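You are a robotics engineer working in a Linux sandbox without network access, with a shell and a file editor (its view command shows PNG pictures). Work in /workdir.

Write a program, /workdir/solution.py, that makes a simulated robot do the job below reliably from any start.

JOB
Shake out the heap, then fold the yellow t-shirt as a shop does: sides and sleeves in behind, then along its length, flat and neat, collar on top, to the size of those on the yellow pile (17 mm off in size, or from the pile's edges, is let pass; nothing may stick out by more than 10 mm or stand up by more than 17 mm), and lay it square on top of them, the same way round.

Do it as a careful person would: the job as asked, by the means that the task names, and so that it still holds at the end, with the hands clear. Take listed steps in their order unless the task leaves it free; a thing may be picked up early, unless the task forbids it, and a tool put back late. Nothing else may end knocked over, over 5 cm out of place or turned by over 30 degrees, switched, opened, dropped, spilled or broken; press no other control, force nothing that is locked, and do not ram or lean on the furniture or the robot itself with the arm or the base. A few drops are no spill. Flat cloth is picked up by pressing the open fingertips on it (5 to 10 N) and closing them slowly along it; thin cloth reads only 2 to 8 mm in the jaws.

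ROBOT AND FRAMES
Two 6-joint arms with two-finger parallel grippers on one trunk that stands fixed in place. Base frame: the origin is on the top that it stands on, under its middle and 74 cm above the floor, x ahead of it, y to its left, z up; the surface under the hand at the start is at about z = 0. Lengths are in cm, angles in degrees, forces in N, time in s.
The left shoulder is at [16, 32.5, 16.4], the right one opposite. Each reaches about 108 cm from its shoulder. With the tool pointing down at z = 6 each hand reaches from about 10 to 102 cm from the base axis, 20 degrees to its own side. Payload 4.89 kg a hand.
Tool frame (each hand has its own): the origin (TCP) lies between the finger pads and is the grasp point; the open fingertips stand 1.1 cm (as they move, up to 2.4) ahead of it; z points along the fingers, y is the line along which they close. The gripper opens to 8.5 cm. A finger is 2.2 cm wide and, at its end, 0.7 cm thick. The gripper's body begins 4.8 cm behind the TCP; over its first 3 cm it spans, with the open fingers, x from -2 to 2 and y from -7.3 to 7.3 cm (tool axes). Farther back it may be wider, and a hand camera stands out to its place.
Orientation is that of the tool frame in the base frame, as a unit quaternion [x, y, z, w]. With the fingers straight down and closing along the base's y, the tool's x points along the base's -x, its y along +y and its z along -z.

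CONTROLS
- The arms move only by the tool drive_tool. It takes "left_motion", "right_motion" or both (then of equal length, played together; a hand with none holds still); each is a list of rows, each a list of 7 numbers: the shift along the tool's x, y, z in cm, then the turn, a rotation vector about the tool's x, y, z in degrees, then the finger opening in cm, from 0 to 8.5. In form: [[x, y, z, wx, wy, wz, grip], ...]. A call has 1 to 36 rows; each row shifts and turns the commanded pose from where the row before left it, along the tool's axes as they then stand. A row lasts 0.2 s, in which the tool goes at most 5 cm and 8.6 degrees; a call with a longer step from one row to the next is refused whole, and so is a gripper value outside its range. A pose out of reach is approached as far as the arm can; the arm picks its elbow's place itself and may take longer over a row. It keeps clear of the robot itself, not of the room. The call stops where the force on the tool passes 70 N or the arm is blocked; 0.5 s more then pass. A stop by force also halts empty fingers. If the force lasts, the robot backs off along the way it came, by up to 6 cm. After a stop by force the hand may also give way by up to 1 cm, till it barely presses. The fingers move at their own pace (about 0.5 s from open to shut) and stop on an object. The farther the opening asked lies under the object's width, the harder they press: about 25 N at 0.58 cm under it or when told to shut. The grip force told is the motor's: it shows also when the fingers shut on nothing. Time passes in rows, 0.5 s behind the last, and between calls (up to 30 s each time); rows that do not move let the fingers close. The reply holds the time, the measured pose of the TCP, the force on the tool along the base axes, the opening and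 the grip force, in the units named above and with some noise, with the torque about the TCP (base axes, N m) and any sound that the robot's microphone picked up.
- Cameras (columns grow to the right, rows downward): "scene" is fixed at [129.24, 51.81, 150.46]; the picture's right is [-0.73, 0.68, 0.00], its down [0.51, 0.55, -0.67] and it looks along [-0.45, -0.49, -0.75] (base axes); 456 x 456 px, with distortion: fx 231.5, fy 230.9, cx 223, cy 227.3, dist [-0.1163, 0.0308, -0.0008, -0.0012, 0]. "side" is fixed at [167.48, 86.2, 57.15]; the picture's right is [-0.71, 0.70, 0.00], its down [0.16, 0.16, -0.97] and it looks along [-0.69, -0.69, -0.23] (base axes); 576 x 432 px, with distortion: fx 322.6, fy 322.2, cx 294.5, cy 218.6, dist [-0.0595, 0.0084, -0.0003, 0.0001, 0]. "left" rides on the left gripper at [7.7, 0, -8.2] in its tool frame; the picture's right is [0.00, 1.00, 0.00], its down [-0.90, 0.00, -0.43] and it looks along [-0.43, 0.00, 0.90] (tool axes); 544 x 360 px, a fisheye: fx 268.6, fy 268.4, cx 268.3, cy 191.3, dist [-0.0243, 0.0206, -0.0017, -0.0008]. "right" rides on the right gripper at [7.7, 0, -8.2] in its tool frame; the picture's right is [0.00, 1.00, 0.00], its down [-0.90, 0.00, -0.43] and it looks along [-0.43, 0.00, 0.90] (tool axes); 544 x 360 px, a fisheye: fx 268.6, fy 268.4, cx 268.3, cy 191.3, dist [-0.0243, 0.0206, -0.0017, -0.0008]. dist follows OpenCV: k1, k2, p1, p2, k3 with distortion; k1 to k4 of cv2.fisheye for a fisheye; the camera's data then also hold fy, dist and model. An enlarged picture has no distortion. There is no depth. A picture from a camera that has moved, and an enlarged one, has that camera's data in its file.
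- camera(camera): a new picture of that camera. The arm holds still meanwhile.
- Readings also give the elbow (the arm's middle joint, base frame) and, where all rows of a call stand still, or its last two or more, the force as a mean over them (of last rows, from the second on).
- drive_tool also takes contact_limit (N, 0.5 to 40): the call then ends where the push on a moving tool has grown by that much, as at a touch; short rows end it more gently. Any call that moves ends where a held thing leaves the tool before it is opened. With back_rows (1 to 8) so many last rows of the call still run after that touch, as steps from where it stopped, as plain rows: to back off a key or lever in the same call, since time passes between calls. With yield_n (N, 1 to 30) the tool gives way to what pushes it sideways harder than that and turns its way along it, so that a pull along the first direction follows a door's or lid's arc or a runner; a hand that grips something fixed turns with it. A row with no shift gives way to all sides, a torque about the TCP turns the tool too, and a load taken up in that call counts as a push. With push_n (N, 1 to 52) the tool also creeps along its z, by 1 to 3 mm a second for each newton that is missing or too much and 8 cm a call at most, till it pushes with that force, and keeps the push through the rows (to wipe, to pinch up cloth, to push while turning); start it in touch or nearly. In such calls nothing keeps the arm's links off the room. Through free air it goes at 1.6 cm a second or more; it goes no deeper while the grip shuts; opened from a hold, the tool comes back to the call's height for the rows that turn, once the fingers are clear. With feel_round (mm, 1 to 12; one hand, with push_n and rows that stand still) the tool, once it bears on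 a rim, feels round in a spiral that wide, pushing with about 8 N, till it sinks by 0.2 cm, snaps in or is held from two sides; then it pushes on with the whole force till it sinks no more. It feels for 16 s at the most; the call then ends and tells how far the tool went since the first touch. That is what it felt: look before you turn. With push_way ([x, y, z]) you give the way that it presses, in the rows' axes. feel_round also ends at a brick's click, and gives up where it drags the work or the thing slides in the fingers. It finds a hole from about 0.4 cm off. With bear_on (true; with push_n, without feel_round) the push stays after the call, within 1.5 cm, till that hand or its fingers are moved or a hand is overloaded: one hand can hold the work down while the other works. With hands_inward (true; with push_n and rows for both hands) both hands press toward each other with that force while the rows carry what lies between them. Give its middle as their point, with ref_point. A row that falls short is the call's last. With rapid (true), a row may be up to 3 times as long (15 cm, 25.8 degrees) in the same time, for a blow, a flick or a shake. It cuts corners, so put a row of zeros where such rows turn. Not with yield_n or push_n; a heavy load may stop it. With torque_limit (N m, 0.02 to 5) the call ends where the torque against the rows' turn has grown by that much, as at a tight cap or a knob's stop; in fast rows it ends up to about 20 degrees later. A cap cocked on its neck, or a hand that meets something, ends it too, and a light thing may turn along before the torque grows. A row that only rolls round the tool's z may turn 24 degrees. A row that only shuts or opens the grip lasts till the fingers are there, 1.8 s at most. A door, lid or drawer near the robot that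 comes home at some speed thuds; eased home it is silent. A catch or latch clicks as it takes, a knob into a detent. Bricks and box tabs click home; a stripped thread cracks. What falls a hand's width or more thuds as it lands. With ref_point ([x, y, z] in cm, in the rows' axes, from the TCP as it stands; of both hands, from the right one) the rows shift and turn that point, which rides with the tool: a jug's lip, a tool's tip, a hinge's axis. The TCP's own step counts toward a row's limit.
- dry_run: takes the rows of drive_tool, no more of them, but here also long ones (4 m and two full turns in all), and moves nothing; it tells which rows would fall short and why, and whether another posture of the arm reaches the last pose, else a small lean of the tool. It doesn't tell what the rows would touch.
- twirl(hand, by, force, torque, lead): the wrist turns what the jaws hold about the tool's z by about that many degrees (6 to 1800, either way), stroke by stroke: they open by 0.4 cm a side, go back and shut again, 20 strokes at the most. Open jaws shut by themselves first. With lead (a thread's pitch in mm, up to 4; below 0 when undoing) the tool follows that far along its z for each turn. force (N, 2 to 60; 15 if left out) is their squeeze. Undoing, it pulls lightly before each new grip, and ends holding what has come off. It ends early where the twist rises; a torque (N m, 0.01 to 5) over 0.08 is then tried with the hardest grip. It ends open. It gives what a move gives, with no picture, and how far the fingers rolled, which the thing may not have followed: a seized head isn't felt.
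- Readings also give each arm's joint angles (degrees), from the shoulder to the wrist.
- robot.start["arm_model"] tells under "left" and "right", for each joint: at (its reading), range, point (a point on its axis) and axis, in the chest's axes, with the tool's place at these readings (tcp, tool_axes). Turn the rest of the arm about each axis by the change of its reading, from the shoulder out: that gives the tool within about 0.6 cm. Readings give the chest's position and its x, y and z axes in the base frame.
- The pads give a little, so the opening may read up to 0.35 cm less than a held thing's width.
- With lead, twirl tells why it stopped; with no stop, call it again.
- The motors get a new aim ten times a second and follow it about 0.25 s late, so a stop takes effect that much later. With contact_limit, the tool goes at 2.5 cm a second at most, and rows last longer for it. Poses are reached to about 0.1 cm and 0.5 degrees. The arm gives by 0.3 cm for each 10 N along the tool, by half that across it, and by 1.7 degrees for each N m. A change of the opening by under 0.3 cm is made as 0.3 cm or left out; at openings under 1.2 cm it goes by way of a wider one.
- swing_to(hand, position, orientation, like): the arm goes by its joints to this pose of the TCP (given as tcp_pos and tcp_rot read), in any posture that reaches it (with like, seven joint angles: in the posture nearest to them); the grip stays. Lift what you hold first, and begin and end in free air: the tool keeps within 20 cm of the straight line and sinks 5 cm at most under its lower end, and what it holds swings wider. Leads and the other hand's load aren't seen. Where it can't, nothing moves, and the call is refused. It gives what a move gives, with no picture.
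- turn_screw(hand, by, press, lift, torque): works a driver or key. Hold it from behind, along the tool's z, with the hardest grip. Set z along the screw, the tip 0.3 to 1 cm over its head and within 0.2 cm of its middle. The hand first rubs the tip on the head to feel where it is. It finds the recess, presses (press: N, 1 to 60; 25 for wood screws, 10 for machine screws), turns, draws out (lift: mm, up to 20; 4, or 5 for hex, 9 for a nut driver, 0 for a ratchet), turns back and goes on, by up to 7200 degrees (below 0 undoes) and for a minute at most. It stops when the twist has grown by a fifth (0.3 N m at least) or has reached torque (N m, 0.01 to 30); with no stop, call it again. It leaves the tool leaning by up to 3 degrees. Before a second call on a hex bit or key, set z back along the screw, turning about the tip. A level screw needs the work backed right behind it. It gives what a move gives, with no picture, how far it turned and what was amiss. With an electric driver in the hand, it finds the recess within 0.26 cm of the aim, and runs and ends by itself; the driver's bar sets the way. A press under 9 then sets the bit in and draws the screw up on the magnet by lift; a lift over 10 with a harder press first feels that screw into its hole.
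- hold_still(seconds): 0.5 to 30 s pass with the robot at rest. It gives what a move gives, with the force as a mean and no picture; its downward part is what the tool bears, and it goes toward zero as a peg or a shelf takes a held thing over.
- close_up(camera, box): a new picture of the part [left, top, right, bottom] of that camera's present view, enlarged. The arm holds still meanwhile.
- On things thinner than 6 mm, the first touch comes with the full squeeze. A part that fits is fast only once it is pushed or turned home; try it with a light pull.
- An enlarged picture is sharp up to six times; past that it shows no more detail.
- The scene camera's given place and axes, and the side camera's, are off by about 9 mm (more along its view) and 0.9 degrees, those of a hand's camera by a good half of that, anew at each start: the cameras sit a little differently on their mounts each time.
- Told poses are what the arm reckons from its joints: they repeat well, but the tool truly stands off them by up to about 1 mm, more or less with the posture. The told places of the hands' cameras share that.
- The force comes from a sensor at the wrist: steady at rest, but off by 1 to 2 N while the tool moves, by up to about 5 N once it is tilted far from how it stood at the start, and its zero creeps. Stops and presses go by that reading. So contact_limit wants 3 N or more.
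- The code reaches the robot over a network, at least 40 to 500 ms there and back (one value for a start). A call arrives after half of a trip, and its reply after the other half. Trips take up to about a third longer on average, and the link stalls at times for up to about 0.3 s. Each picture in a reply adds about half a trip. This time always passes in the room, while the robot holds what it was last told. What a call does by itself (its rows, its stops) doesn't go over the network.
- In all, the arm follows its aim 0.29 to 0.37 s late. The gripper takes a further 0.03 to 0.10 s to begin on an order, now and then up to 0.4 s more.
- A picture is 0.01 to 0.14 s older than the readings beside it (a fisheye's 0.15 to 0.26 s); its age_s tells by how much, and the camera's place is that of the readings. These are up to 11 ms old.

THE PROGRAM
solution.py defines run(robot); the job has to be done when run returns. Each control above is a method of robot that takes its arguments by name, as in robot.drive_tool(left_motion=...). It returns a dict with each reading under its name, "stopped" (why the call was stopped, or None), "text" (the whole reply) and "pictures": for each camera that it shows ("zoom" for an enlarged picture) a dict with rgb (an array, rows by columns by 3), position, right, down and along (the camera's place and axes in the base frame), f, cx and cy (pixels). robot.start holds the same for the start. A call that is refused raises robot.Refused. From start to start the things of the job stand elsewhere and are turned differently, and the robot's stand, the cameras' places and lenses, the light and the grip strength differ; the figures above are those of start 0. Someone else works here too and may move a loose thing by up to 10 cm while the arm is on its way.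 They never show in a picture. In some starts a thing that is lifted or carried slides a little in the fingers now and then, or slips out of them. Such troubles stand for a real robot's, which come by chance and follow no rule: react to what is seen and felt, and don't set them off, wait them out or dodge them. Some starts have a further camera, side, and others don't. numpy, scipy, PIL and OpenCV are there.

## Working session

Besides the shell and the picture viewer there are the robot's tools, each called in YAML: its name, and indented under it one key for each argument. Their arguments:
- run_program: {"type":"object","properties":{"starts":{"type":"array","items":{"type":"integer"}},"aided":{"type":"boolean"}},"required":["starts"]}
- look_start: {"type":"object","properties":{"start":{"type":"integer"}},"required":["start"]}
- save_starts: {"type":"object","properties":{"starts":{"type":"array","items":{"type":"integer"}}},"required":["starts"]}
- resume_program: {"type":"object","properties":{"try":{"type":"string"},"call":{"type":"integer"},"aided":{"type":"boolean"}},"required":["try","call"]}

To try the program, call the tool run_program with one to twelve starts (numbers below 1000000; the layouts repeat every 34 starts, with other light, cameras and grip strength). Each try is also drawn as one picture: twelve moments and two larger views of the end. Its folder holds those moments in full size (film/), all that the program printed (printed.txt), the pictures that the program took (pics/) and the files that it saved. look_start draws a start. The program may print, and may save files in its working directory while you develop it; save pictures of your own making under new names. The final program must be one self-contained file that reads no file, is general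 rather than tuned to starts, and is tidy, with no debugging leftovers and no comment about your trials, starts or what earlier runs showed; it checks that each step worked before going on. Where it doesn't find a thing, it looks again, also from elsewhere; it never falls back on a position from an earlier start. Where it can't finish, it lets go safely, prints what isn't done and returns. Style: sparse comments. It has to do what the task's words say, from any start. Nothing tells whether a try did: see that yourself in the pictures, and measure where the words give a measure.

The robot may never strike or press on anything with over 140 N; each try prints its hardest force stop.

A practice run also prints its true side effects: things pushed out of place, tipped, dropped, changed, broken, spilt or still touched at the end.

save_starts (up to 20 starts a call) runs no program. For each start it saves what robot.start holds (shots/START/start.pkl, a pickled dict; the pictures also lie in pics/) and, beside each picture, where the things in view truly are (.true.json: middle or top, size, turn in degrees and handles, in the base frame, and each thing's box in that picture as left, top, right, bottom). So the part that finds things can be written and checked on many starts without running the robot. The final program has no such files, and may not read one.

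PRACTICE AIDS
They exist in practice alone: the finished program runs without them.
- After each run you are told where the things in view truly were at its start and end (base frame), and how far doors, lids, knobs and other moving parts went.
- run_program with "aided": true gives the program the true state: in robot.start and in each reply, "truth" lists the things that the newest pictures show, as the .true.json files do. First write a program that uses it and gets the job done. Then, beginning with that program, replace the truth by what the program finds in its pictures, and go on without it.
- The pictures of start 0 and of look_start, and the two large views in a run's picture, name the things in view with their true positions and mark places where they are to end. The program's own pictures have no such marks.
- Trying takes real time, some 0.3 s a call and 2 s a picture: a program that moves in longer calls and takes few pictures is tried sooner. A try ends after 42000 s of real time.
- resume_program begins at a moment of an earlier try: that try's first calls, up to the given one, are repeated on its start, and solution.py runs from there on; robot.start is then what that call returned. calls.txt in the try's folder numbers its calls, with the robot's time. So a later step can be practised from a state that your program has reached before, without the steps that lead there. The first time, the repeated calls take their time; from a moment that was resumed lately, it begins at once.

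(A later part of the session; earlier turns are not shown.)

```bash
cd /workdir; cat src/a_head.py src/k_job.py
```

```text
"""Shakes out a heaped t-shirt, folds it as a shop does and lays it on the pile. Lengths are in cm."""
import itertools
import math

import cv2
import numpy as np
from scipy import ndimage
from scipy.optimize import least_squares
from scipy.spatial import cKDTree
from scipy.spatial.transform import Rotation

HANDS = ("left", "right")
OTHER = {"left": "right", "right": "left"}
UP = np.array([0.0, 0.0, 1.0])


def unit(v):
    v = np.asarray(v, float)
    return v / np.maximum(np.linalg.norm(v, axis=-1, keepdims=True), 1e-9)


def dist(a, b):
    return float(np.linalg.norm(np.asarray(a, float) - b))


def heading(deg):
    return np.array([math.cos(math.radians(deg)), math.sin(math.radians(deg))])


def bearing(v):
    return math.degrees(math.atan2(v[1], v[0]))


def wrap(deg):
    return (deg + 180.0) % 360.0 - 180.0


def perp(v):
    return np.array([-v[1], v[0]])


def at(xy, z):
    return np.array([xy[0], xy[1], z], float)


def tool(yaw, lean=(0.0, 0.0)):
    """Fingers down, the camera looking along yaw; lean (degrees along x, y) tips the wrist that way."""
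    upright = Rotation.from_euler("z", yaw, degrees=True).as_matrix() @ np.diag([-1.0, 1.0, -1.0])
    return Rotation.from_rotvec([-lean[1], lean[0], 0.0], degrees=True).as_matrix() @ upright


# ---------------------------------------------------------------- the job

STEPS = ["finding the shirt and the pile", "shaking the shirt out", "folding it", "laying it neatly on the pile"]


class Job:
    def __init__(self, robot):
        self.rig = Rig(robot)
        self.eyes, self.hands = Eyes(self.rig), Hands(self.rig)
        self.done = 0

    def find(self):
        """Surveys the table, and tells the pile from the heap."""
        for rise in (0, 5, -4):
            TAG[0] = "survey"  # dev
            try:
                views = self.eyes.survey(rise)
                table = MAP.fill(find_table(views))
                self.eyes.table = MAP.depth(table)
                yellow, others = find_things(views, table)
                yellow.sort(key=lambda mask: -mask.sum())
                centres = [MAP.points()[mask][:, :2].mean(0) for mask in yellow]
                log("yellow", [(c.round(1).tolist(), m.sum() / 4) for c, m in zip(centres, yellow)], "others", [(MAP.points()[m][:, :2].mean(0).round().tolist(), m.sum() / 4) for m in others])  # dev
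                for k, centre in enumerate(centres if len(centres) > 1 else []):
                    pile = as_pile(self.look_at_pile(centre, 5.0), centre, self.eyes.table)
                    if pile:
                        self.scene = Scene(self.rig, table, others, pile)
                        self.layout = Layout(Planner(self.rig, self.scene))
                        self.place, self.radius = centres[k == 0], 22.0
                        return
            except Trouble as trouble:
                print("Looking again:", trouble)
        raise Trouble("the heap and the yellow pile were not both found")

    def look_at_pile(self, centre, z):
        TAG[0] = "pile" if z == 5 else "final"  # dev
        return self.eyes.look(centre, z, 19.0, 38.0, 28.0)

    def follow_pile(self, shunned):
        """Measures the pile anew, which may have been moved."""
        old = self.scene.pile
        centre = old.centre
        for _ in range(3):
            views = self.look_at_pile(centre, 5.0)
            pile = as_pile(views, centre, self.eyes.table, shunned)
            if pile and abs(wrap(pile.angle - old.angle)) < 60 and max(abs(pile.length - old.length), abs(pile.width - old.width)) < 1.2:
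                self.scene.set_pile(pile)
                if dist(pile.centre, old.centre) > 2:
                    self.layout = Layout(self.layout.planner)
                return
            centre = pile_shape(views, centre, old.top - 1.4, self.eyes.table, shunned).centre
        if dist(centre, old.centre) > 1.5:
            raise Trouble("the pile is no longer as it was")

    def see_shirt(self):
        """The shirt's outline, looked for farther around where it isn't wholly in view."""
        TAG[0] = "shirt"  # dev
        pile, shape = self.scene.pile, None
        for wider in (0, 8, 20):
            radius = self.radius + wider
            views = self.eyes.look(self.place, 0.5, radius, min(60.0, 15 + 1.25 * radius), enlarged=wider < 20)
            for view in views:
                view.cover(np.array([at(corner, z) for corner in pile.corners(1.2) for z in (0.0, pile.top)]))
            try:
                shape = Shape(views, self.place, 0.5, self.eyes.table, np.any([~self.scene.table, *self.scene.others], axis=0))
            except Trouble:
                continue
            self.place = shape.centre
            log("shape", shape.centre.round(1), "area", round(shape.area), "cut", round(shape.cut, 3), "red", shape.reds)  # dev
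            if shape.cut < 0.02 or wider:
                return shape
        if shape is None:
            raise Trouble("the shirt is not to be seen")
        return shape

    def spread(self):
        """Hangs the shirt by its tips, then by its hem, till it lies flat and face down; gives its outline and frame."""
        shunned, hem_lays, smooth = [], 0, False
        for _ in range(12):
            budget()  # dev
            shape, plan, ready = self.see_shirt(), NO_PLAN, False
            frame, miss = shape.hem(reach=10)
            log("hem", frame.origin.round(1), round(frame.angle, 1), "miss", round(miss, 2), "red side", shape.red_side(frame))  # dev
            if miss < 0.85:
                frame = shape.hem(reach=20, angles=[frame.angle])[0] if miss < 0.6 else frame
                face = -1 if shape.red_side(frame) * self.scene.pile.red_side > 0 else 1
                ready = miss < 0.6 and shape.lies_flat(frame) and self.layout.folding_cost(frame, 300) < 300
                if not (ready and smooth) and hem_lays < shape.hem_lays_worth(frame):
                    plan, lay = self.by_the_hem(shape, frame, face)
            by_hem = plan is not NO_PLAN
            if ready and not by_hem:
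                return shape, frame
            if not by_hem:
                plan, lay = self.by_the_tips(shape, shunned)
            hem_lays, smooth = hem_lays + 1 if by_hem else 0, False
            log("plan", "hem" if by_hem else "tips", round(plan.cost, 1), plan.twists, "lay", lay.end.round(), round(bearing(lay.way)), lay.side, "pinch", plan["pinch"].round(1).tolist())  # dev
            if self.hands.pinch(plan):
                self.place, self.radius = lay.end - (20 if by_hem else 13) * lay.way, 31.0
                held = self.hands.lay_out(plan, 3.8 if by_hem else 9.0, hem_lays == 0 or hem_lays > 1 and VARIANTS.get("shake"))
                smooth = held and by_hem and face > 0
                shunned = fingertips(plan["lay"][-1])[:, :2] if held and not by_hem else []
            else:
                shunned = [] if by_hem or len(shunned) else fingertips(plan["pinch"][0])[:, :2]
        raise Trouble("the shirt does not come to lie flat")

    def by_the_hem(self, shape, frame, face):
        corners = [shape.hem_corner(frame, side, HALF_WIDTH - 1.5, 1.1) for side in (1, -1)]
        options = [(corners[::side], self.layout.folding[side * face]) for side in (1, -1)]
        return self.layout.spreading(options, 2.7, HEM_SPAN, FLIPS)

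    def by_the_tips(self, shape, shunned):
        """Plans to hang the shirt by the two tips of its outline that lie farthest apart, but for the shunned pair."""
        pairs = sorted(itertools.combinations(shape.corners(), 2), key=lambda pair: -dist(pair[0][0], pair[1][0]) - 4 * (pair[0][1] + pair[1][1]))
        lays = self.layout.opening_places(SLEEVE_SPAN, 32)
        for (a, _), (b, _) in pairs[:15]:
            if not all(any(dist(tip, spot) < 6 for spot in shunned) for tip in (a, b)):
                tips = [shape.inside(tip, 1.3) for tip in (a, b)]
                plan, lay = self.layout.spreading([(tips[::order], lays) for order in (1, -1)], 3.0, SLEEVE_SPAN, TWISTS)
                if lay:
                    return plan, lay
        raise Trouble("no two tips of the shirt are within reach")

    def draw_sleeves_out(self, shape, frame):
        """Draws the shirt to one side and back: the sleeve that trails unrolls its cuff."""
        def cost(across):
            aside, grips = Frame(frame.xy((0, across)), frame.angle), SIDE_GRIPS * [1, np.sign(across)]
            return self.layout.tug(frame, grips, across).cost + self.layout.tug(aside, grips * [1, -1], -across).cost

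        log("sleeves", [round(shape.sleeve_area(frame, side)) for side in (1, -1)])  # dev
        least, across = min((cost(across) - 10 * abs(across), across) for across in (7, -7, 4.5, -4.5))
        log("tug", least, across)  # dev
        for across in (across, -across) if least < np.inf else ():
            plan = self.layout.tug(frame, shape.side_grips(frame, np.sign(across)), across, 200)
            if plan is NO_PLAN or not self.hands.pinch(plan):
                break
            self.hands.move(plan["drag"], step=2.5)
            self.hands.release(plan)
            self.place, self.radius = frame.xy((LENGTH / 2, across)), 29.0
            shape = self.see_shirt()
            frame, miss = shape.hem(reach=20, angles=[frame.angle])
            log("sleeves", [round(shape.sleeve_area(frame, side)) for side in (1, -1)], frame.origin.round(1), round(frame.angle, 1), round(miss, 2))  # dev
        return shape, frame

    def fold_sides(self, shape, frame):
        """Folds one side in, then the other; gives the strip's rectangle."""
        half, halves = self.scene.pile.width / 2, [HALF_WIDTH, HALF_WIDTH]
        for k, side in enumerate((1, -1)):
            for attempt in range(4):
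                u, v = frame.uv(shape.rim).T
                out = side * v - half
                needed = [out[u < 22].max(initial=0) > 2.2, out[u > 30].max(initial=0) > 2.2]
                log("side", side, "frame", frame.origin.round(1), round(frame.angle, 1), "edge", shape.edge(frame, side, 2, 40)[::2].round(1), needed)  # dev
                if not any(needed):
                    break
                if attempt == 3:
                    raise Trouble("a side of the shirt stays out")
                self.place, self.radius = frame.xy((LENGTH / 2, 0)), 28.0
                self.fold_side(shape, frame, side, half - 0.35, 1.5 + 0.6 * k, needed)
                shape = self.see_shirt()
                fits = [shape.hem([*halves[:k], reach, *halves[k + 1:]], angles=[frame.angle]) for reach in (half, HALF_WIDTH)]
                frame, miss = min(fits, key=lambda fit: fit[1])
                log("refit", [round(fit[1], 2) for fit in fits])  # dev
                if miss > 1.0:
                    raise Trouble("the shirt has lost its shape")
            halves[k] = half
            frame = shape.squared(frame, [1, -1][:k + 1], half)
        strip = shape.box(frame.angle)
        log("strip", strip.origin.round(1), np.round([strip.angle, strip.length, strip.width, shape.jut(strip)], 1), (shape.edge(frame, 1, 4, 42) + shape.edge(frame, -1, 4, 42))[::2].round(1))  # dev
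        if abs(strip.width - 2 * half) > 1.9 or abs(strip.length - LENGTH) > 3:
            raise Trouble("the sides are not folded to size")
        return strip

    def fold_side(self, shape, frame, side, crease, level, needed):
        grips = np.where(np.array(needed)[:, None], shape.side_grips(frame, side), SIDE_GRIPS * [1, side])
        plan = self.layout.side_fold(frame, grips, side * crease, level)
        if plan is NO_PLAN:
            raise Trouble("a side of the shirt is out of reach")
        has_hem = frame.uv(plan["pinch"][0, :, :2])[:, 0] > 25
        log("fold", grips.round(1).tolist(), round(plan.cost, 1), plan["pinch"].round(1).tolist(), plan["fold"][-1].round(1).tolist())  # dev
        if self.hands.pinch(plan, np.where(has_hem, needed[1], needed[0])):
            self.hands.move(plan["fold"], step=3.5)
            self.hands.release(plan)

    def see_folded(self, box):
        """The folded shirt's rectangle, which keeps its direction unless the shirt has been turned."""
        self.place, self.radius = box.centre, box.length / 2 + 7
        shape = self.see_shirt()
        turned = shape.box(box.angle)
        box = turned if turned.length > 27 or abs(turned.angle - box.angle) > 7 else shape.box(box.angle, exact=True)
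        log("box", box.origin.round(1), np.round([box.angle, box.length, box.width, shape.jut(box), turned.angle], 1))  # dev
        return box

    @staticmethod
    def within_reach(plan_for, box):
        """A plan for the folded shirt, with the hands farther in from its sides if need be."""
        for narrower in (0.0, 1.0, -0.8, 2.5, 4.0):
            plan = plan_for(box.narrowed(narrower))
            if plan is not NO_PLAN:
                return plan
        raise Trouble("the folded shirt is out of reach")

    def fold_hem(self, box):
        """Folds the strip's hem up to its collar; gives the folded shirt's rectangle."""
        pile = self.scene.pile
        for _ in range(3):
            plan = self.within_reach(lambda strip: self.layout.hem_fold(strip, max(pile.length, strip.length / 2)), box)
            log("hem fold", round(plan.cost, 1), plan["pinch"].round(1).tolist(), plan["fold"][-1].round(1).tolist())  # dev
            if self.hands.pinch(plan):
                self.hands.move(plan["fold"], step=4)
                self.hands.release(plan)
                snap(self.rig, at(box.xy((11, 0)), 2), 17, "hemfold")  # dev
                box = Box(box.xy((11.5, 0)), box.angle, 26, box.width)
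            box = self.see_folded(box)
            if box.length < LENGTH - 3:
                break
        if max(abs(box.length - pile.length), abs(box.width - pile.width)) > 1.9:
            raise Trouble("the shirt is not folded to size")
        return box

    def stack(self, box):
        """Lifts the folded shirt and lays it on the pile."""
        self.follow_pile(MAP.fill(box.corners(1.5)))
        for least in (0.55, 0.45, 0.15):
            plan = self.within_reach(self.layout.placing, box)
            log("stack", box.origin.round(1), np.round([box.angle, box.length, box.width], 1), round(plan.cost, 1), plan["pinch"].round(1).tolist(), plan["lay"][-1].round(1).tolist())  # dev
            if self.hands.pinch(plan, inward=-box.axes[0], least=least):
                self.hands.move(np.concatenate([plan["lift"], plan["lay"]]), step=3.2, firm=True)
                snap(self.rig, at(self.scene.pile.centre, 7), 17, "laid")  # dev
                self.hands.withdraw(plan)
                return
            box = self.see_folded(box)
        raise Trouble("the folded shirt cannot be picked up")

    def see_top(self):
        pile = self.scene.pile
        return Top(self.look_at_pile(pile.centre, pile.top + 2), pile, self.eyes.table)

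    def clear_pile(self):
        """Takes the shirt off the pile if it lies there."""
        for _ in range(3):
            budget()  # dev
            top, lay = self.see_top(), None
            if top.covered < 0.3:
                return
            for tips in top.grips():
                lays = self.layout.opening_places(dist(*tips), 38)
                plan, lay = self.layout.spreading([(tips[::order], lays) for order in (1, -1)], 3.0, dist(*tips), TWISTS, top.pile.top + 0.5)
                if lay:
                    break
            if lay and self.hands.pinch(plan):
                self.place = lay.end - 15 * lay.way
                self.hands.lay_out(plan, 0.0, True)
        raise Trouble("the shirt cannot be taken off the pile")

    def attempt(self):
        self.done = 1
        shape, frame = self.draw_sleeves_out(*self.spread())
        self.done = 2
        box = self.fold_hem(self.fold_sides(shape, frame))
        self.done = 3
        self.stack(box)
        top = self.see_top()
        snap(self.rig, at(self.scene.pile.centre, 7), 17, "end")  # dev
        keep("pilebox", vars(self.scene.pile))  # dev
        if not top.neat():
            raise Trouble("the shirt does not lie neatly on the pile")

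    def do(self):
        self.find()
        for left in (3, 2, 1, 0):
            try:
                return self.attempt()
            except Trouble as trouble:
                log("AGAIN", trouble)  # dev
                if not left:
                    raise
                print("Beginning again:", trouble)
                self.hands.let_go()
                self.radius = 31.0
                self.clear_pile()


def run(robot):
    setup(robot)  # dev
    job = Job(robot)
    try:
        job.do()
    except Budget:  # dev
        log("BUDGET")  # dev
    except (Trouble, robot.Refused) as trouble:
        log("TROUBLE", trouble)  # dev
        print(f"Stopped: {trouble}. Not done: {', '.join(STEPS[job.done:])}.")
        job.hands.let_go()
```

```bash
cd /workdir; cat src/g_paths.py src/h_places.py
```

```text
# ---------------------------------------------------------------- the shirt and the ways it is handled

LENGTH, HALF_WIDTH = 44.0, 15.7
HALF_OUTLINE = [(0, 5.4), (5, 14), (10, 24), (18.3, 19.8), (18, HALF_WIDTH), (LENGTH, HALF_WIDTH)]
OUTLINE = np.array(HALF_OUTLINE + [(u, -v) for u, v in HALF_OUTLINE[::-1]])
SHOULDER = np.array([(5, 14), (6.5, 16.5), (10, 17.5), (16, 17)])
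SLEEVE_GRIP, HEM_GRIP = SIDE_GRIPS = np.array([(10.5, 22.5), (42.5, 14.5)])
SLEEVE_SPAN, HEM_SPAN = 43.0, 28.5
HANG, LAY_BACK, LAY_CURVE = 45.0, 47.0, [(41, 38), (29, 28), (7, 4.5), (0, 1.0)]


def hand_line(angle):
    """The bearing from the right hand to the left, counted so that turning between two of them never crosses the arms."""
    return 90 + wrap(angle - 90)


def pinch_path(points, z, angle, opening, tilt=(0.0, 0.0)):
    path = Path(tilt)
    path.add("above", [at(point, z + 6) for point in points], angle, opening)
    path.add("pinch", [at(point, z) for point in points], angle, weight=1.5)
    return path


def leave(path, way, opening, wipe):
    tips, angle = path.marks[-1][:, :3], path.marks[-1][1, 3]
    roll = path.marks[-1][:, 4:6].mean(0)
    path.add("open", tips + 0.1 * UP, angle, opening, roll)
    path.add("wipe", tips + wipe, angle, opening, roll)
    path.add("rise", tips + wipe + at(way, 5), angle, opening, roll)


class Lay:
    """Where hanging cloth is laid out: the hands end at `end`, going along `angle`, the left one on that side."""

    def __init__(self, end, angle, side, cost=0.0):
        self.end, self.way, self.side, self.cost = end, heading(angle), side, cost
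        self.line = hand_line(angle + 90 * side)
        self.top = end - LAY_BACK * self.way

    def finish(self, path, gap):
        path.hold("stretch", self.top, HANG, self.line, gap)
        path.hold("shake", self.top, HANG - 10, self.line, gap)
        path.hold("shake", self.top, HANG, self.line, gap)
        for back, z in LAY_CURVE:
            path.hold("lay", self.end - back * self.way, z, self.line, gap)
        path.weights[-1] = 1.0
        leave(path, self.way, 1.4, at(3.5 * self.way, -0.2))
        return path

    def path_from(self, points, z, opening, gap):
        line = hand_line(bearing(points[0] - points[1]))
        path = pinch_path(points, z, line, opening)
        path.add("lift", [at(point, 6 + 5 * z) for point in points], line)
        path.carry("lift", self.top, HANG, self.line, min(max(dist(*points) - 2, 20), gap - 2))
        return self.finish(path, gap)


def flap_path(points, feet, line, opening, level, slack):
    """Takes the cloth at the points over the crease on which the feet lie, and lets it go at that height."""
    inward, radius = unit(feet[0] - points[0]), np.linalg.norm(feet - points, axis=1) - opening / 2
    path = pinch_path(points, 0.0, line, opening)
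    for turn in (30, 60, 90, 120, 150, 180):
        across, up = heading(turn)
        heights = 0.5 + 0.9 * radius * up + (level - 0.5) * turn / 180
        path.add("fold", np.c_[feet - np.outer(radius * across, inward), heights], line, roll=inward * turn / 5)
    path.weights[-1] = 1.0
    leave(path, inward, slack, at((3 * slack - 1) * inward, 0.0))
    return path


def side_fold_path(frame, grips, crease, level, order):
    """Takes the sleeve and the hem corner (u, v) over the crease; with order 1 the left hand has the hem."""
    grips, line = grips[::-order], hand_line(frame.angle + 90 - 90 * order)
    feet = np.c_[grips[:, 0], [crease, crease]]
    return flap_path(frame.xy(grips), frame.xy(feet), line, 2.5, np.array([level, 1.5])[::-order], 1.4)


def drag_path(points, line, shift):
    """Draws the cloth along the table by these points."""
    path = pinch_path(points, 0.0, line, 2.5)
    for share, z in ((0.3, 1.5), (1.0, 1.0)):
        path.add("drag", [at(point + share * shift, z) for point in points], line)
    path.weights[-1] = 1.0
    leave(path, unit(shift), 1.4, at(3.5 * unit(shift), -0.2))
    return path


def grips_of(box, u, side):
    """Two spots across a folded shirt, the left hand's on that side, and the line between the hands."""
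    across = side * (box.width / 2 - 1.7)
    return box.xy([(u, across), (u, -across)]), hand_line(box.angle + 90 * side)


def hem_fold_path(strip, crease, side):
    points, line = grips_of(strip, strip.length - 1.1, side)
    return flap_path(points, grips_of(strip, crease, side)[0], line, 2.8, 2.2, 1.6)


def pile_keys(path, pile, side, packet, run_up):
    """Draws the hanging shirt's lower end over the pile's collar end, lays it down and opens the far fingers."""
    line, gap, hang = hand_line(pile.angle - 90 * side), packet.width - 3.7, pile.length - 4.2
    end, way = (pile.length + packet.length) / 2 - 3.4, pile.axes[0]
    keys = [(-run_up / 2.4, hang - 3, 0), (4.5, hang - 7, 10), (11, 7.5, 15), (end - 3, 4, 20), (end, 1.8, 20)]
    (path.carry if path.marks else path.hold)("lift", pile.xy((-run_up, 0)), pile.top + hang + 2, line, gap)
    for along, height, roll in keys:
        path.hold("lay", pile.xy((along, 0)), pile.top + height, line, gap, roll=roll * way)
    path.weights[-1] = 1.0
    for stage, height in (("open", 2.7), ("rise", 8.0)):
        path.hold(stage, pile.xy((end + 2.8, 0)), pile.top + height, line, gap, grip=6.4, roll=20 * way)
    return path


def place_path(packet, pile, side, run_up):
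    """Lifts the folded shirt by its fold and takes it to the pile."""
    points, line = grips_of(packet, packet.length - 2.0, side)
    path, hang = pinch_path(points, 0.4, line, 5.0, 8 * packet.axes[0]), pile.length - 4.0
    for along, height in ((0.06, 0.14), (0.27, 0.47), (0.46, 0.8), (0.58, 1.1)):
        path.hold("lift", packet.xy((packet.length - 4 - along * hang, 0)), 1 + height * hang, line, packet.width - 3.7)
    return pile_keys(path, pile, side, packet, run_up)


# ---------------------------------------------------------------- choosing where to work

def edge_spots(outline):
    return np.concatenate([np.linspace(a, b, 5)[1:] for a, b in zip(outline, np.roll(outline, -1, axis=0))])


class Layout:
    """Ranks the places on the table for laying the shirt out and for folding it."""

    def __init__(self, planner):
        self.planner, self.scene, self.arms = planner, planner.scene, planner.rig.arms
        self.grid = Grid((15, 0), 92, 4.0)
        self.ease = {z: [self._ease(arm, z) for arm in self.arms] for z in (0.0, HANG)}
        spots = MAP.points()[::5, ::5, :2][self.scene.free[::5, ::5] > 10]
        self.angles = np.tile(np.arange(0, 360, 15), len(spots))
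        self.centres = np.repeat(spots, 24, axis=0)
        ways = np.stack([np.cos(np.radians(self.angles)), np.sin(np.radians(self.angles))], -1)
        self.axes = np.stack([ways, ways[:, ::-1] * [-1, 1]], 1)
        self.pile_ways = {side: self._pile_way(side) for side in (1, -1)}
        self.pile_sides = {side: way[0] for side, way in self.pile_ways.items()}
        self.folding = {side: self._folding_places(side) for side in (1, -1)}
        log("layout", self.pile_ways, {k: [(l.end.round().tolist(), round(bearing(l.way)), round(l.cost, 1)) for l in v] for k, v in self.folding.items()})  # dev

    def _ease(self, arm, z):
        tips = self.grid.points(z)[:, :, None]
        leans = np.array([size * heading(way) for size in (25, 50) for way in range(0, 360, 45)] + [(0, 0)])
        states = np.zeros((*tips.shape[:2], len(leans), 7))
        states[..., 3] = np.degrees(np.arctan2(tips[..., 1] - arm.base[1], tips[..., 0] - arm.base[0]))
        states[..., 4:6] = leans
        rots = rotations(states)
        room = arm.solve(tips - REACH * rots[..., 2], rots)[2]
        return np.minimum((strain(room) + (leans ** 2).sum(1) / 700).min(-1), 100)

    def effort(self, left, right, z=0.0):
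        """A quick guess at the cost of having the hands at these places."""
        lines = [np.stack([arm.base[:2] + 0 * tip, tip], -2)[..., None, :, :] for arm, tip in zip(self.arms, (left, right))]
        apart = segment_gaps(*lines)[..., 0, 0]
        reach = sum(self.grid.sample(ease, tip) for ease, tip in zip(self.ease[z], (left, right)))
        return reach + 0.08 * np.maximum(0, 15 - apart) ** 2

    def _xy(self, u, v):
        """That spot of the shirt for every candidate place."""
        return self.centres + np.array([u - LENGTH / 2, v]) @ self.axes

    def _pair(self, u, v, z=0.0):
        return self.effort(self._xy(u, v), self._xy(u, -v), z)

    def _crowding(self, outline):
        ring = np.array([self._xy(*uv) for uv in edge_spots(outline)])
        margin, apart = (np.min([MAP.sample(room, spots) for spots in ring], axis=0) for room in (self.scene.free, self.scene.apart))
        return 0.25 * (np.maximum(0, 5 - margin) ** 2 + np.maximum(0, 6 - apart) ** 2) + 10 * np.maximum(0, -margin)

    def _laying(self, u, side, gap):
        return self._pair(u - LAY_BACK, side * gap / 2, HANG) + self._pair(u, side * gap / 2)

    def _best(self, costs, count):
        """The cheapest candidates that differ from one another."""
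        costs, chosen = costs.copy(), []
        while len(chosen) < count and costs.min() < 100:
            k = costs.argmin()
            chosen.append(k)
            costs[(np.linalg.norm(self.centres - self.centres[k], axis=1) < 7) & (np.abs(wrap(self.angles - self.angles[k])) < 20)] = np.inf
        return chosen

    def _folded(self, frame, length):
        return Box(frame.xy((length / 2, 0)), frame.angle, length, self.scene.pile.width)

    def _pile_way(self, side):
        """The cost of laying the shirt on the pile, with the run-up and the narrowing of the hold that it takes."""
        pile, best = self.scene.pile, (np.inf, 6.0, 0.0)
        for extra, run_up, narrower in ((0, 6.0, 0.0), (4, 3.0, 0.0), (12, 3.0, 2.0), (20, 3.0, 4.0)):
            if extra < best[0]:
                packet = Box(pile.centre, pile.angle, pile.length - 0.5, pile.width - narrower)
                best = min(best, (extra + self.planner.fit(pile_keys(Path(), pile, side, packet, run_up)).cost, run_up, narrower))
        return best

    def _folding_places(self, side):
        """Lays, with the left hand on that side, after which the shirt can be folded and taken to the pile."""
        crease, crowding = self.scene.pile.width / 2, self._crowding(OUTLINE - [[2, 0]] * (OUTLINE[:, :1] < 5))
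        costs = crowding.copy()
        for flap in (1, -1):
            spots = [[self._xy(u, flap * across) for u, across in (grip, (grip[0], 2 * crease - grip[1]))] for grip in (SLEEVE_GRIP, HEM_GRIP)]
            costs += np.minimum(*(sum(self.effort(*pair) for pair in zip(*spots[::order])) for order in (1, -1)))
        costs += np.minimum(*(self._pair(self.scene.pile.length - 2, 7.7 * s) + self.pile_sides[s] - min(self.pile_sides.values()) for s in (1, -1)))
        costs += np.minimum(*(self._pair(LENGTH - 1, 7.7 * s) + self._pair(3, 7.7 * s) for s in (1, -1)))
        costs += self._laying(HEM_GRIP[0], side, HEM_SPAN)
        lays = []
        for k in self._best(costs, 8):
            frame = Frame(self._xy(0, 0)[k], self.angles[k])
            lay = Lay(frame.xy((HEM_GRIP[0] - 1.3, 0)), frame.angle, side, crowding[k])
            bound = min([120.0] + [other.cost + 10 for other in lays])
            lay.cost += self.planner.fit(lay.finish(Path(), HEM_SPAN), bound=bound).cost
            if lay.cost < bound:
                again = pinch_path(frame.xy(HEM_GRIP * [[1, side], [1, -side]]), 0.0, lay.line, 2.7)
                lay.cost += min(25.0, self.planner.fit(again, bound=25.0).cost)
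                lay.cost += self.folding_cost(frame, bound - lay.cost)
            if lay.cost < bound:
                lays.append(lay)
        return sorted(lays, key=lambda lay: lay.cost)

    def folding_cost(self, frame, bound):
        cost = 0.0
        for flap in (1, -1):
            cost += self.side_fold(frame, SIDE_GRIPS * [1, flap], flap * self.scene.pile.width / 2, 1.5, bound - cost).cost
        least = min(self.pile_sides.values())
        cost += self.hem_fold(self._folded(frame, LENGTH), self.scene.pile.length, bound - cost).cost
        return cost + self.placing(self._folded(frame, self.scene.pile.length - 1), bound - cost + least).cost - least

    def _cheapest(self, paths, bound):
        best = NO_PLAN
        for path in sorted(paths, key=lambda path: self.effort(*path.marks[1][:, :2])):
            if bound > 0:
                best = min(best, self.planner.fit(path, bound=min(bound, best.cost)), key=lambda plan: plan.cost)
        return best

    def tug(self, frame, grips, across, bound=100.0):
        """Draws the flat shirt that far across by a sleeve and a hem corner, if there is room for it."""
        shift = across * frame.axes[1]
        ring = frame.xy(edge_spots(OUTLINE)) + shift
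        if MAP.sample(self.scene.free, ring).min() < -9 or MAP.sample(self.scene.apart, ring).min() < -1:
            return NO_PLAN
        lines = {order: hand_line(frame.angle + 90 - 90 * order) for order in (1, -1)}
        return self._cheapest([drag_path(frame.xy(grips[::-order]), line, shift) for order, line in lines.items()], bound)

    def side_fold(self, frame, grips, crease, level, bound=250.0):
        return self._cheapest([side_fold_path(frame, grips, crease, level, order) for order in (1, -1)], bound)

    def hem_fold(self, strip, crease, bound=250.0):
        return self._cheapest([hem_fold_path(strip, crease, side) for side in (1, -1)], bound)

    def placing(self, packet, bound=250.0):
        sides = [side for side, cost in self.pile_sides.items() if cost < bound] or [1, -1]
        ways = [(side, *self.pile_ways[side][1:]) for side in sides]
        return self._cheapest([place_path(packet.narrowed(by), self.scene.pile, side, run_up) for side, run_up, by in ways], bound)

    def opening_places(self, gap, length):
        """Lays after which the end that comes down first, `length` behind the hands, can be taken for the last lay."""
        outline = np.array([(LENGTH - length, 17), (LENGTH - 8, 17), (LENGTH, gap / 2 + 2)])
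        costs = self._crowding(np.concatenate([outline, outline[::-1] * [1, -1]]))
        onward = {side: min([60.0] + [lay.cost for lay in lays]) for side, lays in self.folding.items()}
        grips = {side: self._pair(LENGTH - length + 4, -side * 14) for side in (1, -1)}
        costs += sum(np.minimum(*(1.5 * grips[s] + onward[s * face] for s in (1, -1))) for face in (1, -1)) / 2 - min(onward.values())
        lays = []
        for side in (1, -1):
            total = costs + self._laying(LENGTH, side, gap)
            lays += [Lay(self._xy(LENGTH, 0)[k], self.angles[k], side, total[k]) for k in self._best(total, 6)]
        return sorted(lays, key=lambda lay: lay.cost)

    def spreading(self, options, opening, gap, twists, z=0.0):
        """The cheapest of the options (the two hands' grips, lays), as its plan and its lay."""
        best, chosen, tries = NO_PLAN, None, []
        for points, lays in options:
            line = hand_line(bearing(points[0] - points[1]))
            pinches = self.planner.plans(pinch_path(points, z, line, opening), twists, 100.0)[:3]
            tries += [(pinches[0].cost + lay.cost + abs(lay.line - line) / 90, points, lay, pinches) for lay in lays if pinches]
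        for least, points, lay, pinches in sorted(tries, key=lambda entry: entry[0])[:8]:
            if least < best.cost:
                pairs = [pinch.twists for pinch in pinches] if len(twists) > 4 else twists
                plan = self.planner.fit(lay.path_from(points, z, opening, gap), pairs, min(150.0, best.cost - lay.cost))
                if plan.cost + lay.cost < best.cost:
                    best, chosen = plan, lay
                    best.cost += lay.cost
        return best, chosen
```

```bash
cd /workdir; cat src/j_hands.py src/e_hands.py; cat exp/v16.py
```

```text
# ---------------------------------------------------------------- carrying out plans

PRESS, STIFFNESS = 7.3, 33.0


class Hands:
    """Pinches cloth and takes it through a plan's stages."""

    def __init__(self, rig):
        self.rig = rig

    def holding(self, least=0.1):
        return np.array([least < self.rig.width(i) < 2.2 and self.rig.state[i, 6] == 0 for i in (0, 1)])

    def press(self, goal, used):
        """Presses the fingertips down; tells whether they met nothing well above the goal."""
        rig, level = self.rig, goal[:, 2].copy()
        zero = np.array([rig.force(i)[2] for i in (0, 1)])
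        for _ in range(8):
            rig.follow([goal], contact_limit=12)
            push = np.array([rig.force(i)[2] for i in (0, 1)]) - zero
            say(rig, "press %s" % push.round(1))  # dev
            if ((push > 4) & (rig.state[:, 2] > level + 3)).any():
                return False
            off = used & (np.abs(push - PRESS) > 3.3)
            if not off.any():
                break
            heights = np.where(push < 1.5, np.minimum(goal[:, 2], rig.state[:, 2] - 0.3), rig.state[:, 2] + (push - PRESS) / STIFFNESS)
            goal = rig.state.copy()
            goal[off, 2] = np.maximum(heights, level - 0.8)[off]
        return True

    def approach(self, plan):
        self.rig.travel(*plan["above"][0])
        plan.states[..., 3] += 360 * np.round((self.rig.state[:, 3] - plan.states[0, :, 3]) / 360)

    def pinch(self, plan, used=(True, True), inward=None, least=0.14):
        """Presses the open fingertips on the cloth and closes them along it; tells whether the hands hold it."""
        rig, used = self.rig, np.array(used)
        plan.states[:, ~used, 2] += 6
        self.approach(plan)
        opening, goal = plan["above"][0, 0, 6], plan["pinch"][0]
        goal[:, 6] = opening
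        goal[:, 2] += 0.4 * np.sin(np.radians(np.hypot(goal[:, 4], goal[:, 5]))) - 0.08
        if self.press(goal, used):
            rows = self.closing(opening) if inward is None else self.gathering(opening, inward)
            rows[-2::-2, :, :4] += [(*0.11 * heading(yaw), 0, 1.0) for yaw in rig.state[:, 3]]
            rig.play(rows)
            say(rig, "pinched")  # dev
            if self.holding(least)[used].all():
                return True
        self.let_go()
        return False

    def closing(self, opening):
        rows = np.repeat(self.rig.state[None], 4, axis=0)
        rows[..., 6] = opening * np.array([0.72, 0.45, 0.2, 0])[:, None]
        return rows

    def gathering(self, opening, inward):
        """Rows in which the inner finger stays put on the cloth while the outer one pushes its edge up."""
        gaps, across = np.linspace(opening, 0.8, 7), rotations(self.rig.state)[..., 1]
        rows = np.repeat(self.rig.state[None], len(gaps), axis=0)
        rows[..., :3] += (opening - np.r_[gaps[1:], 0.8])[:, None, None] / 2 * across * np.sign(across[:, :2] @ inward)[:, None]
        rows[..., 6] = np.r_[gaps[:-1], 0][:, None]
        return rows

    def move(self, keys, step=4.6, firm=False):
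        """Follows the keys; where the cloth slips out of a hand, it goes on or, if the hold has to be firm, back."""
        rig = self.rig
        way = rows = densify(np.concatenate([rig.state[None], keys]), step)
        for _ in range(4):
            stopped = rig.play(rows)
            say(rig, "moved")  # dev
            if stopped and "left the tool" not in stopped:
                break
            reached = np.abs(way - rig.state)[..., :3].sum((1, 2)).argmin()
            if firm and (stopped or not self.holding().all()):
                self.move(way[reached::-1])
                raise Trouble("the folded shirt slipped out of a hand")
            if np.abs(way[-1] - rig.state)[:, :3].max() < 1.5:
                return
            rows = densify(np.concatenate([rig.state[None], way[min(reached + 1, len(way) - 1):]]))
        raise Trouble("the arms were stopped on their way")

    def stretch(self, plan, most):
        """Moves the hands apart till the cloth is taut, and fits the rest of the plan to that."""
        rig, planned = self.rig, plan["stretch"][-1]
        left, right = fingertips(planned)
        apart = np.array([[1], [-1]]) * np.r_[unit(left - right), 0, 0, 0, 0] / 2
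        later = plan.states[np.flatnonzero(plan.stages == "stretch")[-1]:]
        widest = max([extra for extra in np.linspace(0, most, 7) if rig.room(planned + extra * apart) > 2.8], default=0)
        rig.follow([planned + widest * apart], contact_limit=4)
        say(rig, "stretched")  # dev
        extra = dist(*fingertips(rig.state)) - 0.9 - dist(left, right)
        log("gap", round(extra + dist(left, right), 1))  # dev
        later += max([share for share in (0.25, 0.5, 0.75, 1) if rig.room(later + share * extra * apart).min() > 2.5], default=0) * extra * apart

    def shake(self, plan):
        down, up = plan["shake"]
        self.move([up])
        self.rig.follow([down, down, up, up, down, down, up], step=14, turn=24, rapid=True)
        say(self.rig, "shaken")  # dev

    def lay_out(self, plan, stretch, shake):
        """Lifts the pinched cloth and lays it out; tells whether both hands held it to the end."""
        self.move(plan["lift"])
        if self.holding().all():
            self.stretch(plan, stretch)
        if shake and self.holding().all():
            self.shake(plan)
        self.move(np.concatenate([plan["shake"][-1:], plan["lay"]]), step=3)
        held = self.holding().all()
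        self.release(plan)
        return held

    def release(self, plan):
        """Parts the fingers a little and wipes them off the cloth."""
        opened = plan["open"][-1]
        self.rig.follow([opened, opened, plan["wipe"][-1], plan["rise"][-1]], step=1.2 * np.array([1, 1, 1, 3.8]))
        say(self.rig, "released")  # dev

    def withdraw(self, plan):
        """Draws the lower finger out from under the fold while the upper one lifts off it."""
        rig, opened = self.rig, plan["open"][-1]
        opened[:, 2] = rig.state[:, 2] + 2.8 * np.abs(rotations(opened)[:, 2, 1])
        rows = np.linspace(rig.state, opened, 9)[1:]
        rows[..., 6] = np.linspace(0.8, opened[:, 6], 8)
        rig.play(np.concatenate([rows, densify(np.array([opened, opened, plan["rise"][-1]]), 2.0)]))
        say(rig, "released")  # dev

    def let_go(self):
        """Opens the fingers, low down if they hold cloth, and lifts them clear."""
        rig = self.rig
        if self.holding().any():
            rig.follow([[changed(state, z=min(state[2], 15)) for state in rig.state]], contact_limit=8)
        opened = np.array([changed(state, (0, 0, 0.3), grip=max(state[6], 4.0)) for state in rig.state])
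        rig.follow([opened, [changed(state, z=max(state[2], 14)) for state in opened]], step=[0.11, 4.6])


# ---------------------------------------------------------------- planning for two hands that hold cloth

REACH = 2.4
LEANS = np.array([(a, b) for a in range(-75, 76, 15) for b in range(-75, 76, 15) if math.hypot(a, b) < 80], float)
NUDGES = np.array(list(itertools.product((-10, -5, 0, 5, 10), repeat=2)), float)
FLIPS = list(itertools.product((0, 180), repeat=2))
TWISTS = list(itertools.product(range(0, 360, 30), repeat=2))


def finger_reach(opening):
    return math.sqrt(32.66 - (opening / 2 - 0.6) ** 2) - 3.3


def fingertips(states):
    return states[..., :3] + REACH * rotations(states)[..., 2]


def touching_corner(states):
    """Where a leaning fingertip meets the table, from its middle, in the tool's axes."""
    return -0.7 * np.tanh(4 * rotations(states)[..., 2, :1]) * [1, 0, 0]


def strain(room):
    return 0.15 * np.maximum(0, 6.5 - room) ** 2 + 40 * np.maximum(0, 3.3 - room)


class Path:
    """Marks for both hands: states whose places are the fingertips' and whose leans are only wished for."""

    def __init__(self, tilt=(0.0, 0.0)):
        self.marks, self.stages, self.weights, self.tilt = [], [], [], tilt

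    def add(self, stage, tips, angle, grip=0.0, roll=(0.0, 0.0), weight=0.25):
        """The hands face each other along the angle, which points from the right one to the left."""
        splay = 12 * heading(angle)
        mark = np.array([[*tips[0], angle - 180, *(roll + splay), grip], [*tips[1], angle, *(roll - splay), grip]])
        last = self.marks[-1] if self.marks else mark
        count = math.ceil(max(np.linalg.norm(mark[:, :3] - last[:, :3], axis=1).max() / 11, 1))
        self.marks += [last + (mark - last) * (k + 1) / count for k in range(count)]
        self.stages += [stage] * count
        self.weights += [0.25] * (count - 1) + [weight]

    def hold(self, stage, centre, z, angle, gap, **options):
        reach = gap / 2 * heading(angle)
        self.add(stage, [at(centre + reach, z), at(centre - reach, z)], angle, **options)

    def carry(self, stage, centre, z, angle, gap):
        """Goes to that hold, turning the line between the hands on the way."""
        left, right = self.marks[-1][:, :3]
        begun = self.marks[-1][1, 3]
        begin = np.array([*(left + right) / 2, begun + wrap(bearing(left - right) - begun), dist(left, right)])
        change = np.array([*centre, z, angle, gap]) - begin
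        count = math.ceil(max(np.linalg.norm(change[:3]) + abs(change[3]) * gap / 115, abs(change[3]) / 2, 1) / 11)
        for share in np.arange(1, count + 1) / count:
            x, y, height, turn, apart = begin + change * [share, share, math.sqrt(share), share, share]
            self.hold(stage, np.array([x, y]), height, turn, apart)


class Plan:
    def __init__(self, cost, states=None, stages=(), twists=None):
        self.cost, self.states, self.stages, self.twists = cost, states, np.array(stages), twists

    def __getitem__(self, stage):
        return self.states[self.stages == stage].copy()


NO_PLAN = Plan(np.inf)


def cheapest_way(own, moves, pairs):
    """One choice a mark for each hand, at the least sum of their own, moving and shared costs."""
    if not pairs:
        return [np.array(x) for x in zip(*(cheapest_chain(own[i], moves[i]) for i in (0, 1)))]
    total, steps = own[0][0][:, None] + own[1][0] + pairs.get(0, 0), []
    for k in range(1, len(own[0])):
        first = total[:, None, :] + moves[0][k - 1][:, :, None]
        second = first.min(0)[:, :, None] + moves[1][k - 1][None]
        steps.append((first.argmin(0), second.argmin(1)))
        total = second.min(1) + own[0][k][:, None] + own[1][k] + pairs.get(k, 0)
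    chain = [np.unravel_index(total.argmin(), total.shape)]
    for first, second in steps[::-1]:
        right = second[chain[-1]]
        chain.append((first[chain[-1][0], right], right))
    return np.array([total.min()]), np.array(chain[::-1]).T


def cheapest_chain(own, moves):
    total, steps = own[0], []
    for cost, move in zip(own[1:], moves):
        steps.append((total[:, None] + move).argmin(0))
        total = (total[:, None] + move).min(0) + cost
    chain = [total.argmin()]
    for step in steps[::-1]:
        chain.append(step[chain[-1]])
    return total.min(), chain[::-1]


class Planner:
    """Leans and turns the hands along a path so that the arms keep clear of the robot and of the scene."""

    def __init__(self, rig, scene):
        self.rig, self.scene = rig, scene

    def options(self, i, path, twist, leans, caution=0.0, corner=0.0):
        """States, links, costs and costs of moving on, for leans (marks, n, 2) along and across the hand's yaw."""
        marks = np.array(path.marks)
        states = np.repeat(marks[:, i, None], leans.shape[1], axis=1)
        odd = wrap(2 * twist) / 2
        pinching = np.isin(path.stages, ("above", "pinch"))
        lifted = np.cumsum(~pinching) / (path.stages.count("lift") + 1e-9)
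        states[..., 3] += (twist - odd * np.minimum(lifted, 1))[:, None]
        yaw = np.radians(states[..., 3:4])
        states[..., 4:6] = leans * np.cos(yaw) + leans[..., ::-1] * [-1, 1] * np.sin(yaw)
        states[pinching, :, 4:6] += path.tilt
        rots = rotations(states)
        states[..., :3] -= rots @ (REACH * UP + corner)
        _, links, room = self.rig.arms[i].solve(states[..., :3], rots)
        cost = strain(np.minimum(room - caution, self.scene.headroom(links) + 2.5))
        cost += np.array(path.weights)[:, None] * ((states[..., 4:6] - marks[:, i, None, 4:6]) ** 2).sum(-1) / 900
        cost += 1e3 * (pinching[:, None] & (leans[..., 1] != 0))
        cost += (15 * (marks[:, i, 2] < 3) * np.maximum(0, 2.5 - MAP.sample(self.scene.apart, marks[:, i, :2])))[:, None]
        tops = np.stack([marks[:, 0, :3], marks[:, :, :3].mean(1), marks[:, 1, :3]], 1)
        curtain = segment_gaps(links[:, :, :4], np.stack([tops, tops * [1, 1, 0]], 2)[:, None]) - LINK_RADII[:4, None]
        cost += 0.1 * np.maximum(0, 3 - curtain.min((-1, -2))) ** 2
        carried = np.isin(path.stages, ("lift", "stretch", "shake", "lay"))
        mast = (segment_gaps(marks[:, None, :, :2], MAST[:3, :, :2]) - MAST_RADII[:3]).min((-1, -2))
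        cost += (carried * 3 * np.minimum(0, mast) ** 2)[:, None]
        jumps = np.linalg.norm(leans[:-1, :, None] - leans[1:, None], axis=-1)
        moves = (jumps / 40) ** 2 + 1e3 * (jumps > 22)
        return states, links, cost, moves

    def together(self, sides, bound, caution=0.0):
        pairs = {}
        while True:
            costs, chain = cheapest_way([side[2] for side in sides], [side[3] for side in sides], pairs)
            if costs.sum() >= bound:
                return np.inf, chain
            links = [side[1][np.arange(len(picks)), picks] for side, picks in zip(sides, chain)]
            tight = [k for k in np.flatnonzero(arms_gap(*links) < 6) if k not in pairs]
            if not tight:
                return costs.sum(), chain
            pairs.update({k: strain(arms_gaps(sides[0][1][k], sides[1][1][k]) - caution) for k in tight})

    def refined(self, path, twists, leans, bound):
        """The cost and the states for the best leans near these that are clear between the marks too."""
        corners = np.zeros((2, 3))
        for caution in (0.0, 0.2, 0.9):
            fine = [self.options(i, path, twists[i], leans[i][:, None] + NUDGES, caution, corners[i]) for i in (0, 1)]
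            cost, chain = self.together(fine, bound, caution)
            if cost >= bound:
                break
            states = np.stack([side[0][np.arange(len(picks)), picks] for side, picks in zip(fine, chain)], 1)
            if "pinch" in path.stages:
                states[..., :3] -= np.einsum("khij,hj->khi", rotations(states), touching_corner(states[1]) - corners)
                corners = touching_corner(states[1])
            if self.rig.room(densify(states)).min() > 2.8:
                return cost, states
            leans = [leans[i] + NUDGES[chain[i]] for i in (0, 1)]
        return np.inf, None

    def plans(self, path, twists, bound):
        """Plans for these turns of the two hands about their own axes, the cheapest first."""
        coarse = np.broadcast_to(LEANS, (len(path.marks), *LEANS.shape))
        sides = [{twist: self.options(i, path, twist, coarse) for twist in {pair[i] for pair in twists}} for i in (0, 1)]
        alone = [{twist: cheapest_chain(*side[2:])[0] for twist, side in choices.items()} for choices in sides]
        extra = {pair: sum(0.5 * abs(heading(t)[1]) + 0.3 * (abs(wrap(t)) > 90) for t in pair) for pair in twists}
        found = []
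        for least, pair in sorted((alone[0][pair[0]] + alone[1][pair[1]] + extra[pair], pair) for pair in twists):
            cost, chain = self.together([sides[i][pair[i]] for i in (0, 1)], 2 * bound + 5) if least < 2 * bound else (np.inf, None)
            if cost < np.inf:
                cost, states = self.refined(path, pair, LEANS[chain], bound)
                if cost < bound:
                    found.append(Plan(cost + extra[pair], states, path.stages, pair))
                    bound = min(bound, cost + 2.0 * (len(twists) > 4))
        return sorted(found, key=lambda plan: plan.cost)

    def fit(self, path, twists=FLIPS, bound=150.0):
        return (self.plans(path, twists, bound) + [NO_PLAN])[0]


def squaring_path(pile, side, along):
    path, line, centre = Path(), hand_line(pile.angle - 90 * side), pile.xy((along, 0))
    path.hold("above", centre, pile.top + 6, line, pile.width + 9, grip=6)
    for z, wider, weight in ((-1, 9, 0.25), (-1, 1.6, 1.5), (-1, 6, 0.25), (7, 7, 0.25)):
        path.hold("push", centre, pile.top + z, line, pile.width + wider, grip=6, weight=weight)
    return path


def attempt(self):
    self.done = 1
    shape, frame = self.draw_sleeves_out(*self.spread())
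    self.done = 2
    box = self.fold_hem(self.fold_sides(shape, frame))
    self.done = 3
    self.stack(box)
    pile = self.scene.pile
    keep("pilebox", vars(pile))
    top = self.see_top(); top.neat()
    snap(self.rig, at(pile.centre, 7), 17, "end")
    try:
        extras(self, pile, top)
    except Trouble as e:
        log("EXTRAS", e)


def extras(self, pile, top):
    plan = self.layout._cheapest([squaring_path(pile, s, 7.0) for s in (1, -1)], 150)
    log("squaring", plan.cost)
    if plan is not NO_PLAN:
        log(plan["push"].round(1).tolist())
        self.hands.approach(plan)
        self.rig.follow(plan["push"][:2], step=[3, 1], contact_limit=6); say(self.rig, "squared")
        self.rig.follow(plan["push"][2:], step=[1.5, 4])
        top = self.see_top(); top.neat()
    paths = []
    for s in (1, -1):
        line = hand_line(pile.angle - 90 * s)
        paths += [(pinch_path([top.summit, top.summit - 17 * heading(line)], 6.2, line, 3.0), [True, False]), (pinch_path([top.summit + 17 * heading(line), top.summit], 6.2, line, 3.0), [False, True])]
    plan, used = min(((self.layout.planner.fit(p), u) for p, u in paths), key=lambda e: e[0].cost)
    log("pat", plan.cost, pile.uv(top.summit).round(1))
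    if plan is not NO_PLAN:
        used = np.array(used); plan.states[:, ~used, 2] += 6
        self.hands.approach(plan); goal = plan["pinch"][0]; goal[:, 6] = 3.0
        self.hands.press(goal, used)
        self.rig.follow([plan["above"][0]], step=2)
        self.see_top().neat()


Job.attempt = attempt
LIMIT[0] = 4000


def setup(robot):
    VARIANTS["shake"] = which(robot) in (1, 2, 5, 9, 22)
    log("start", which(robot), VARIANTS)
```

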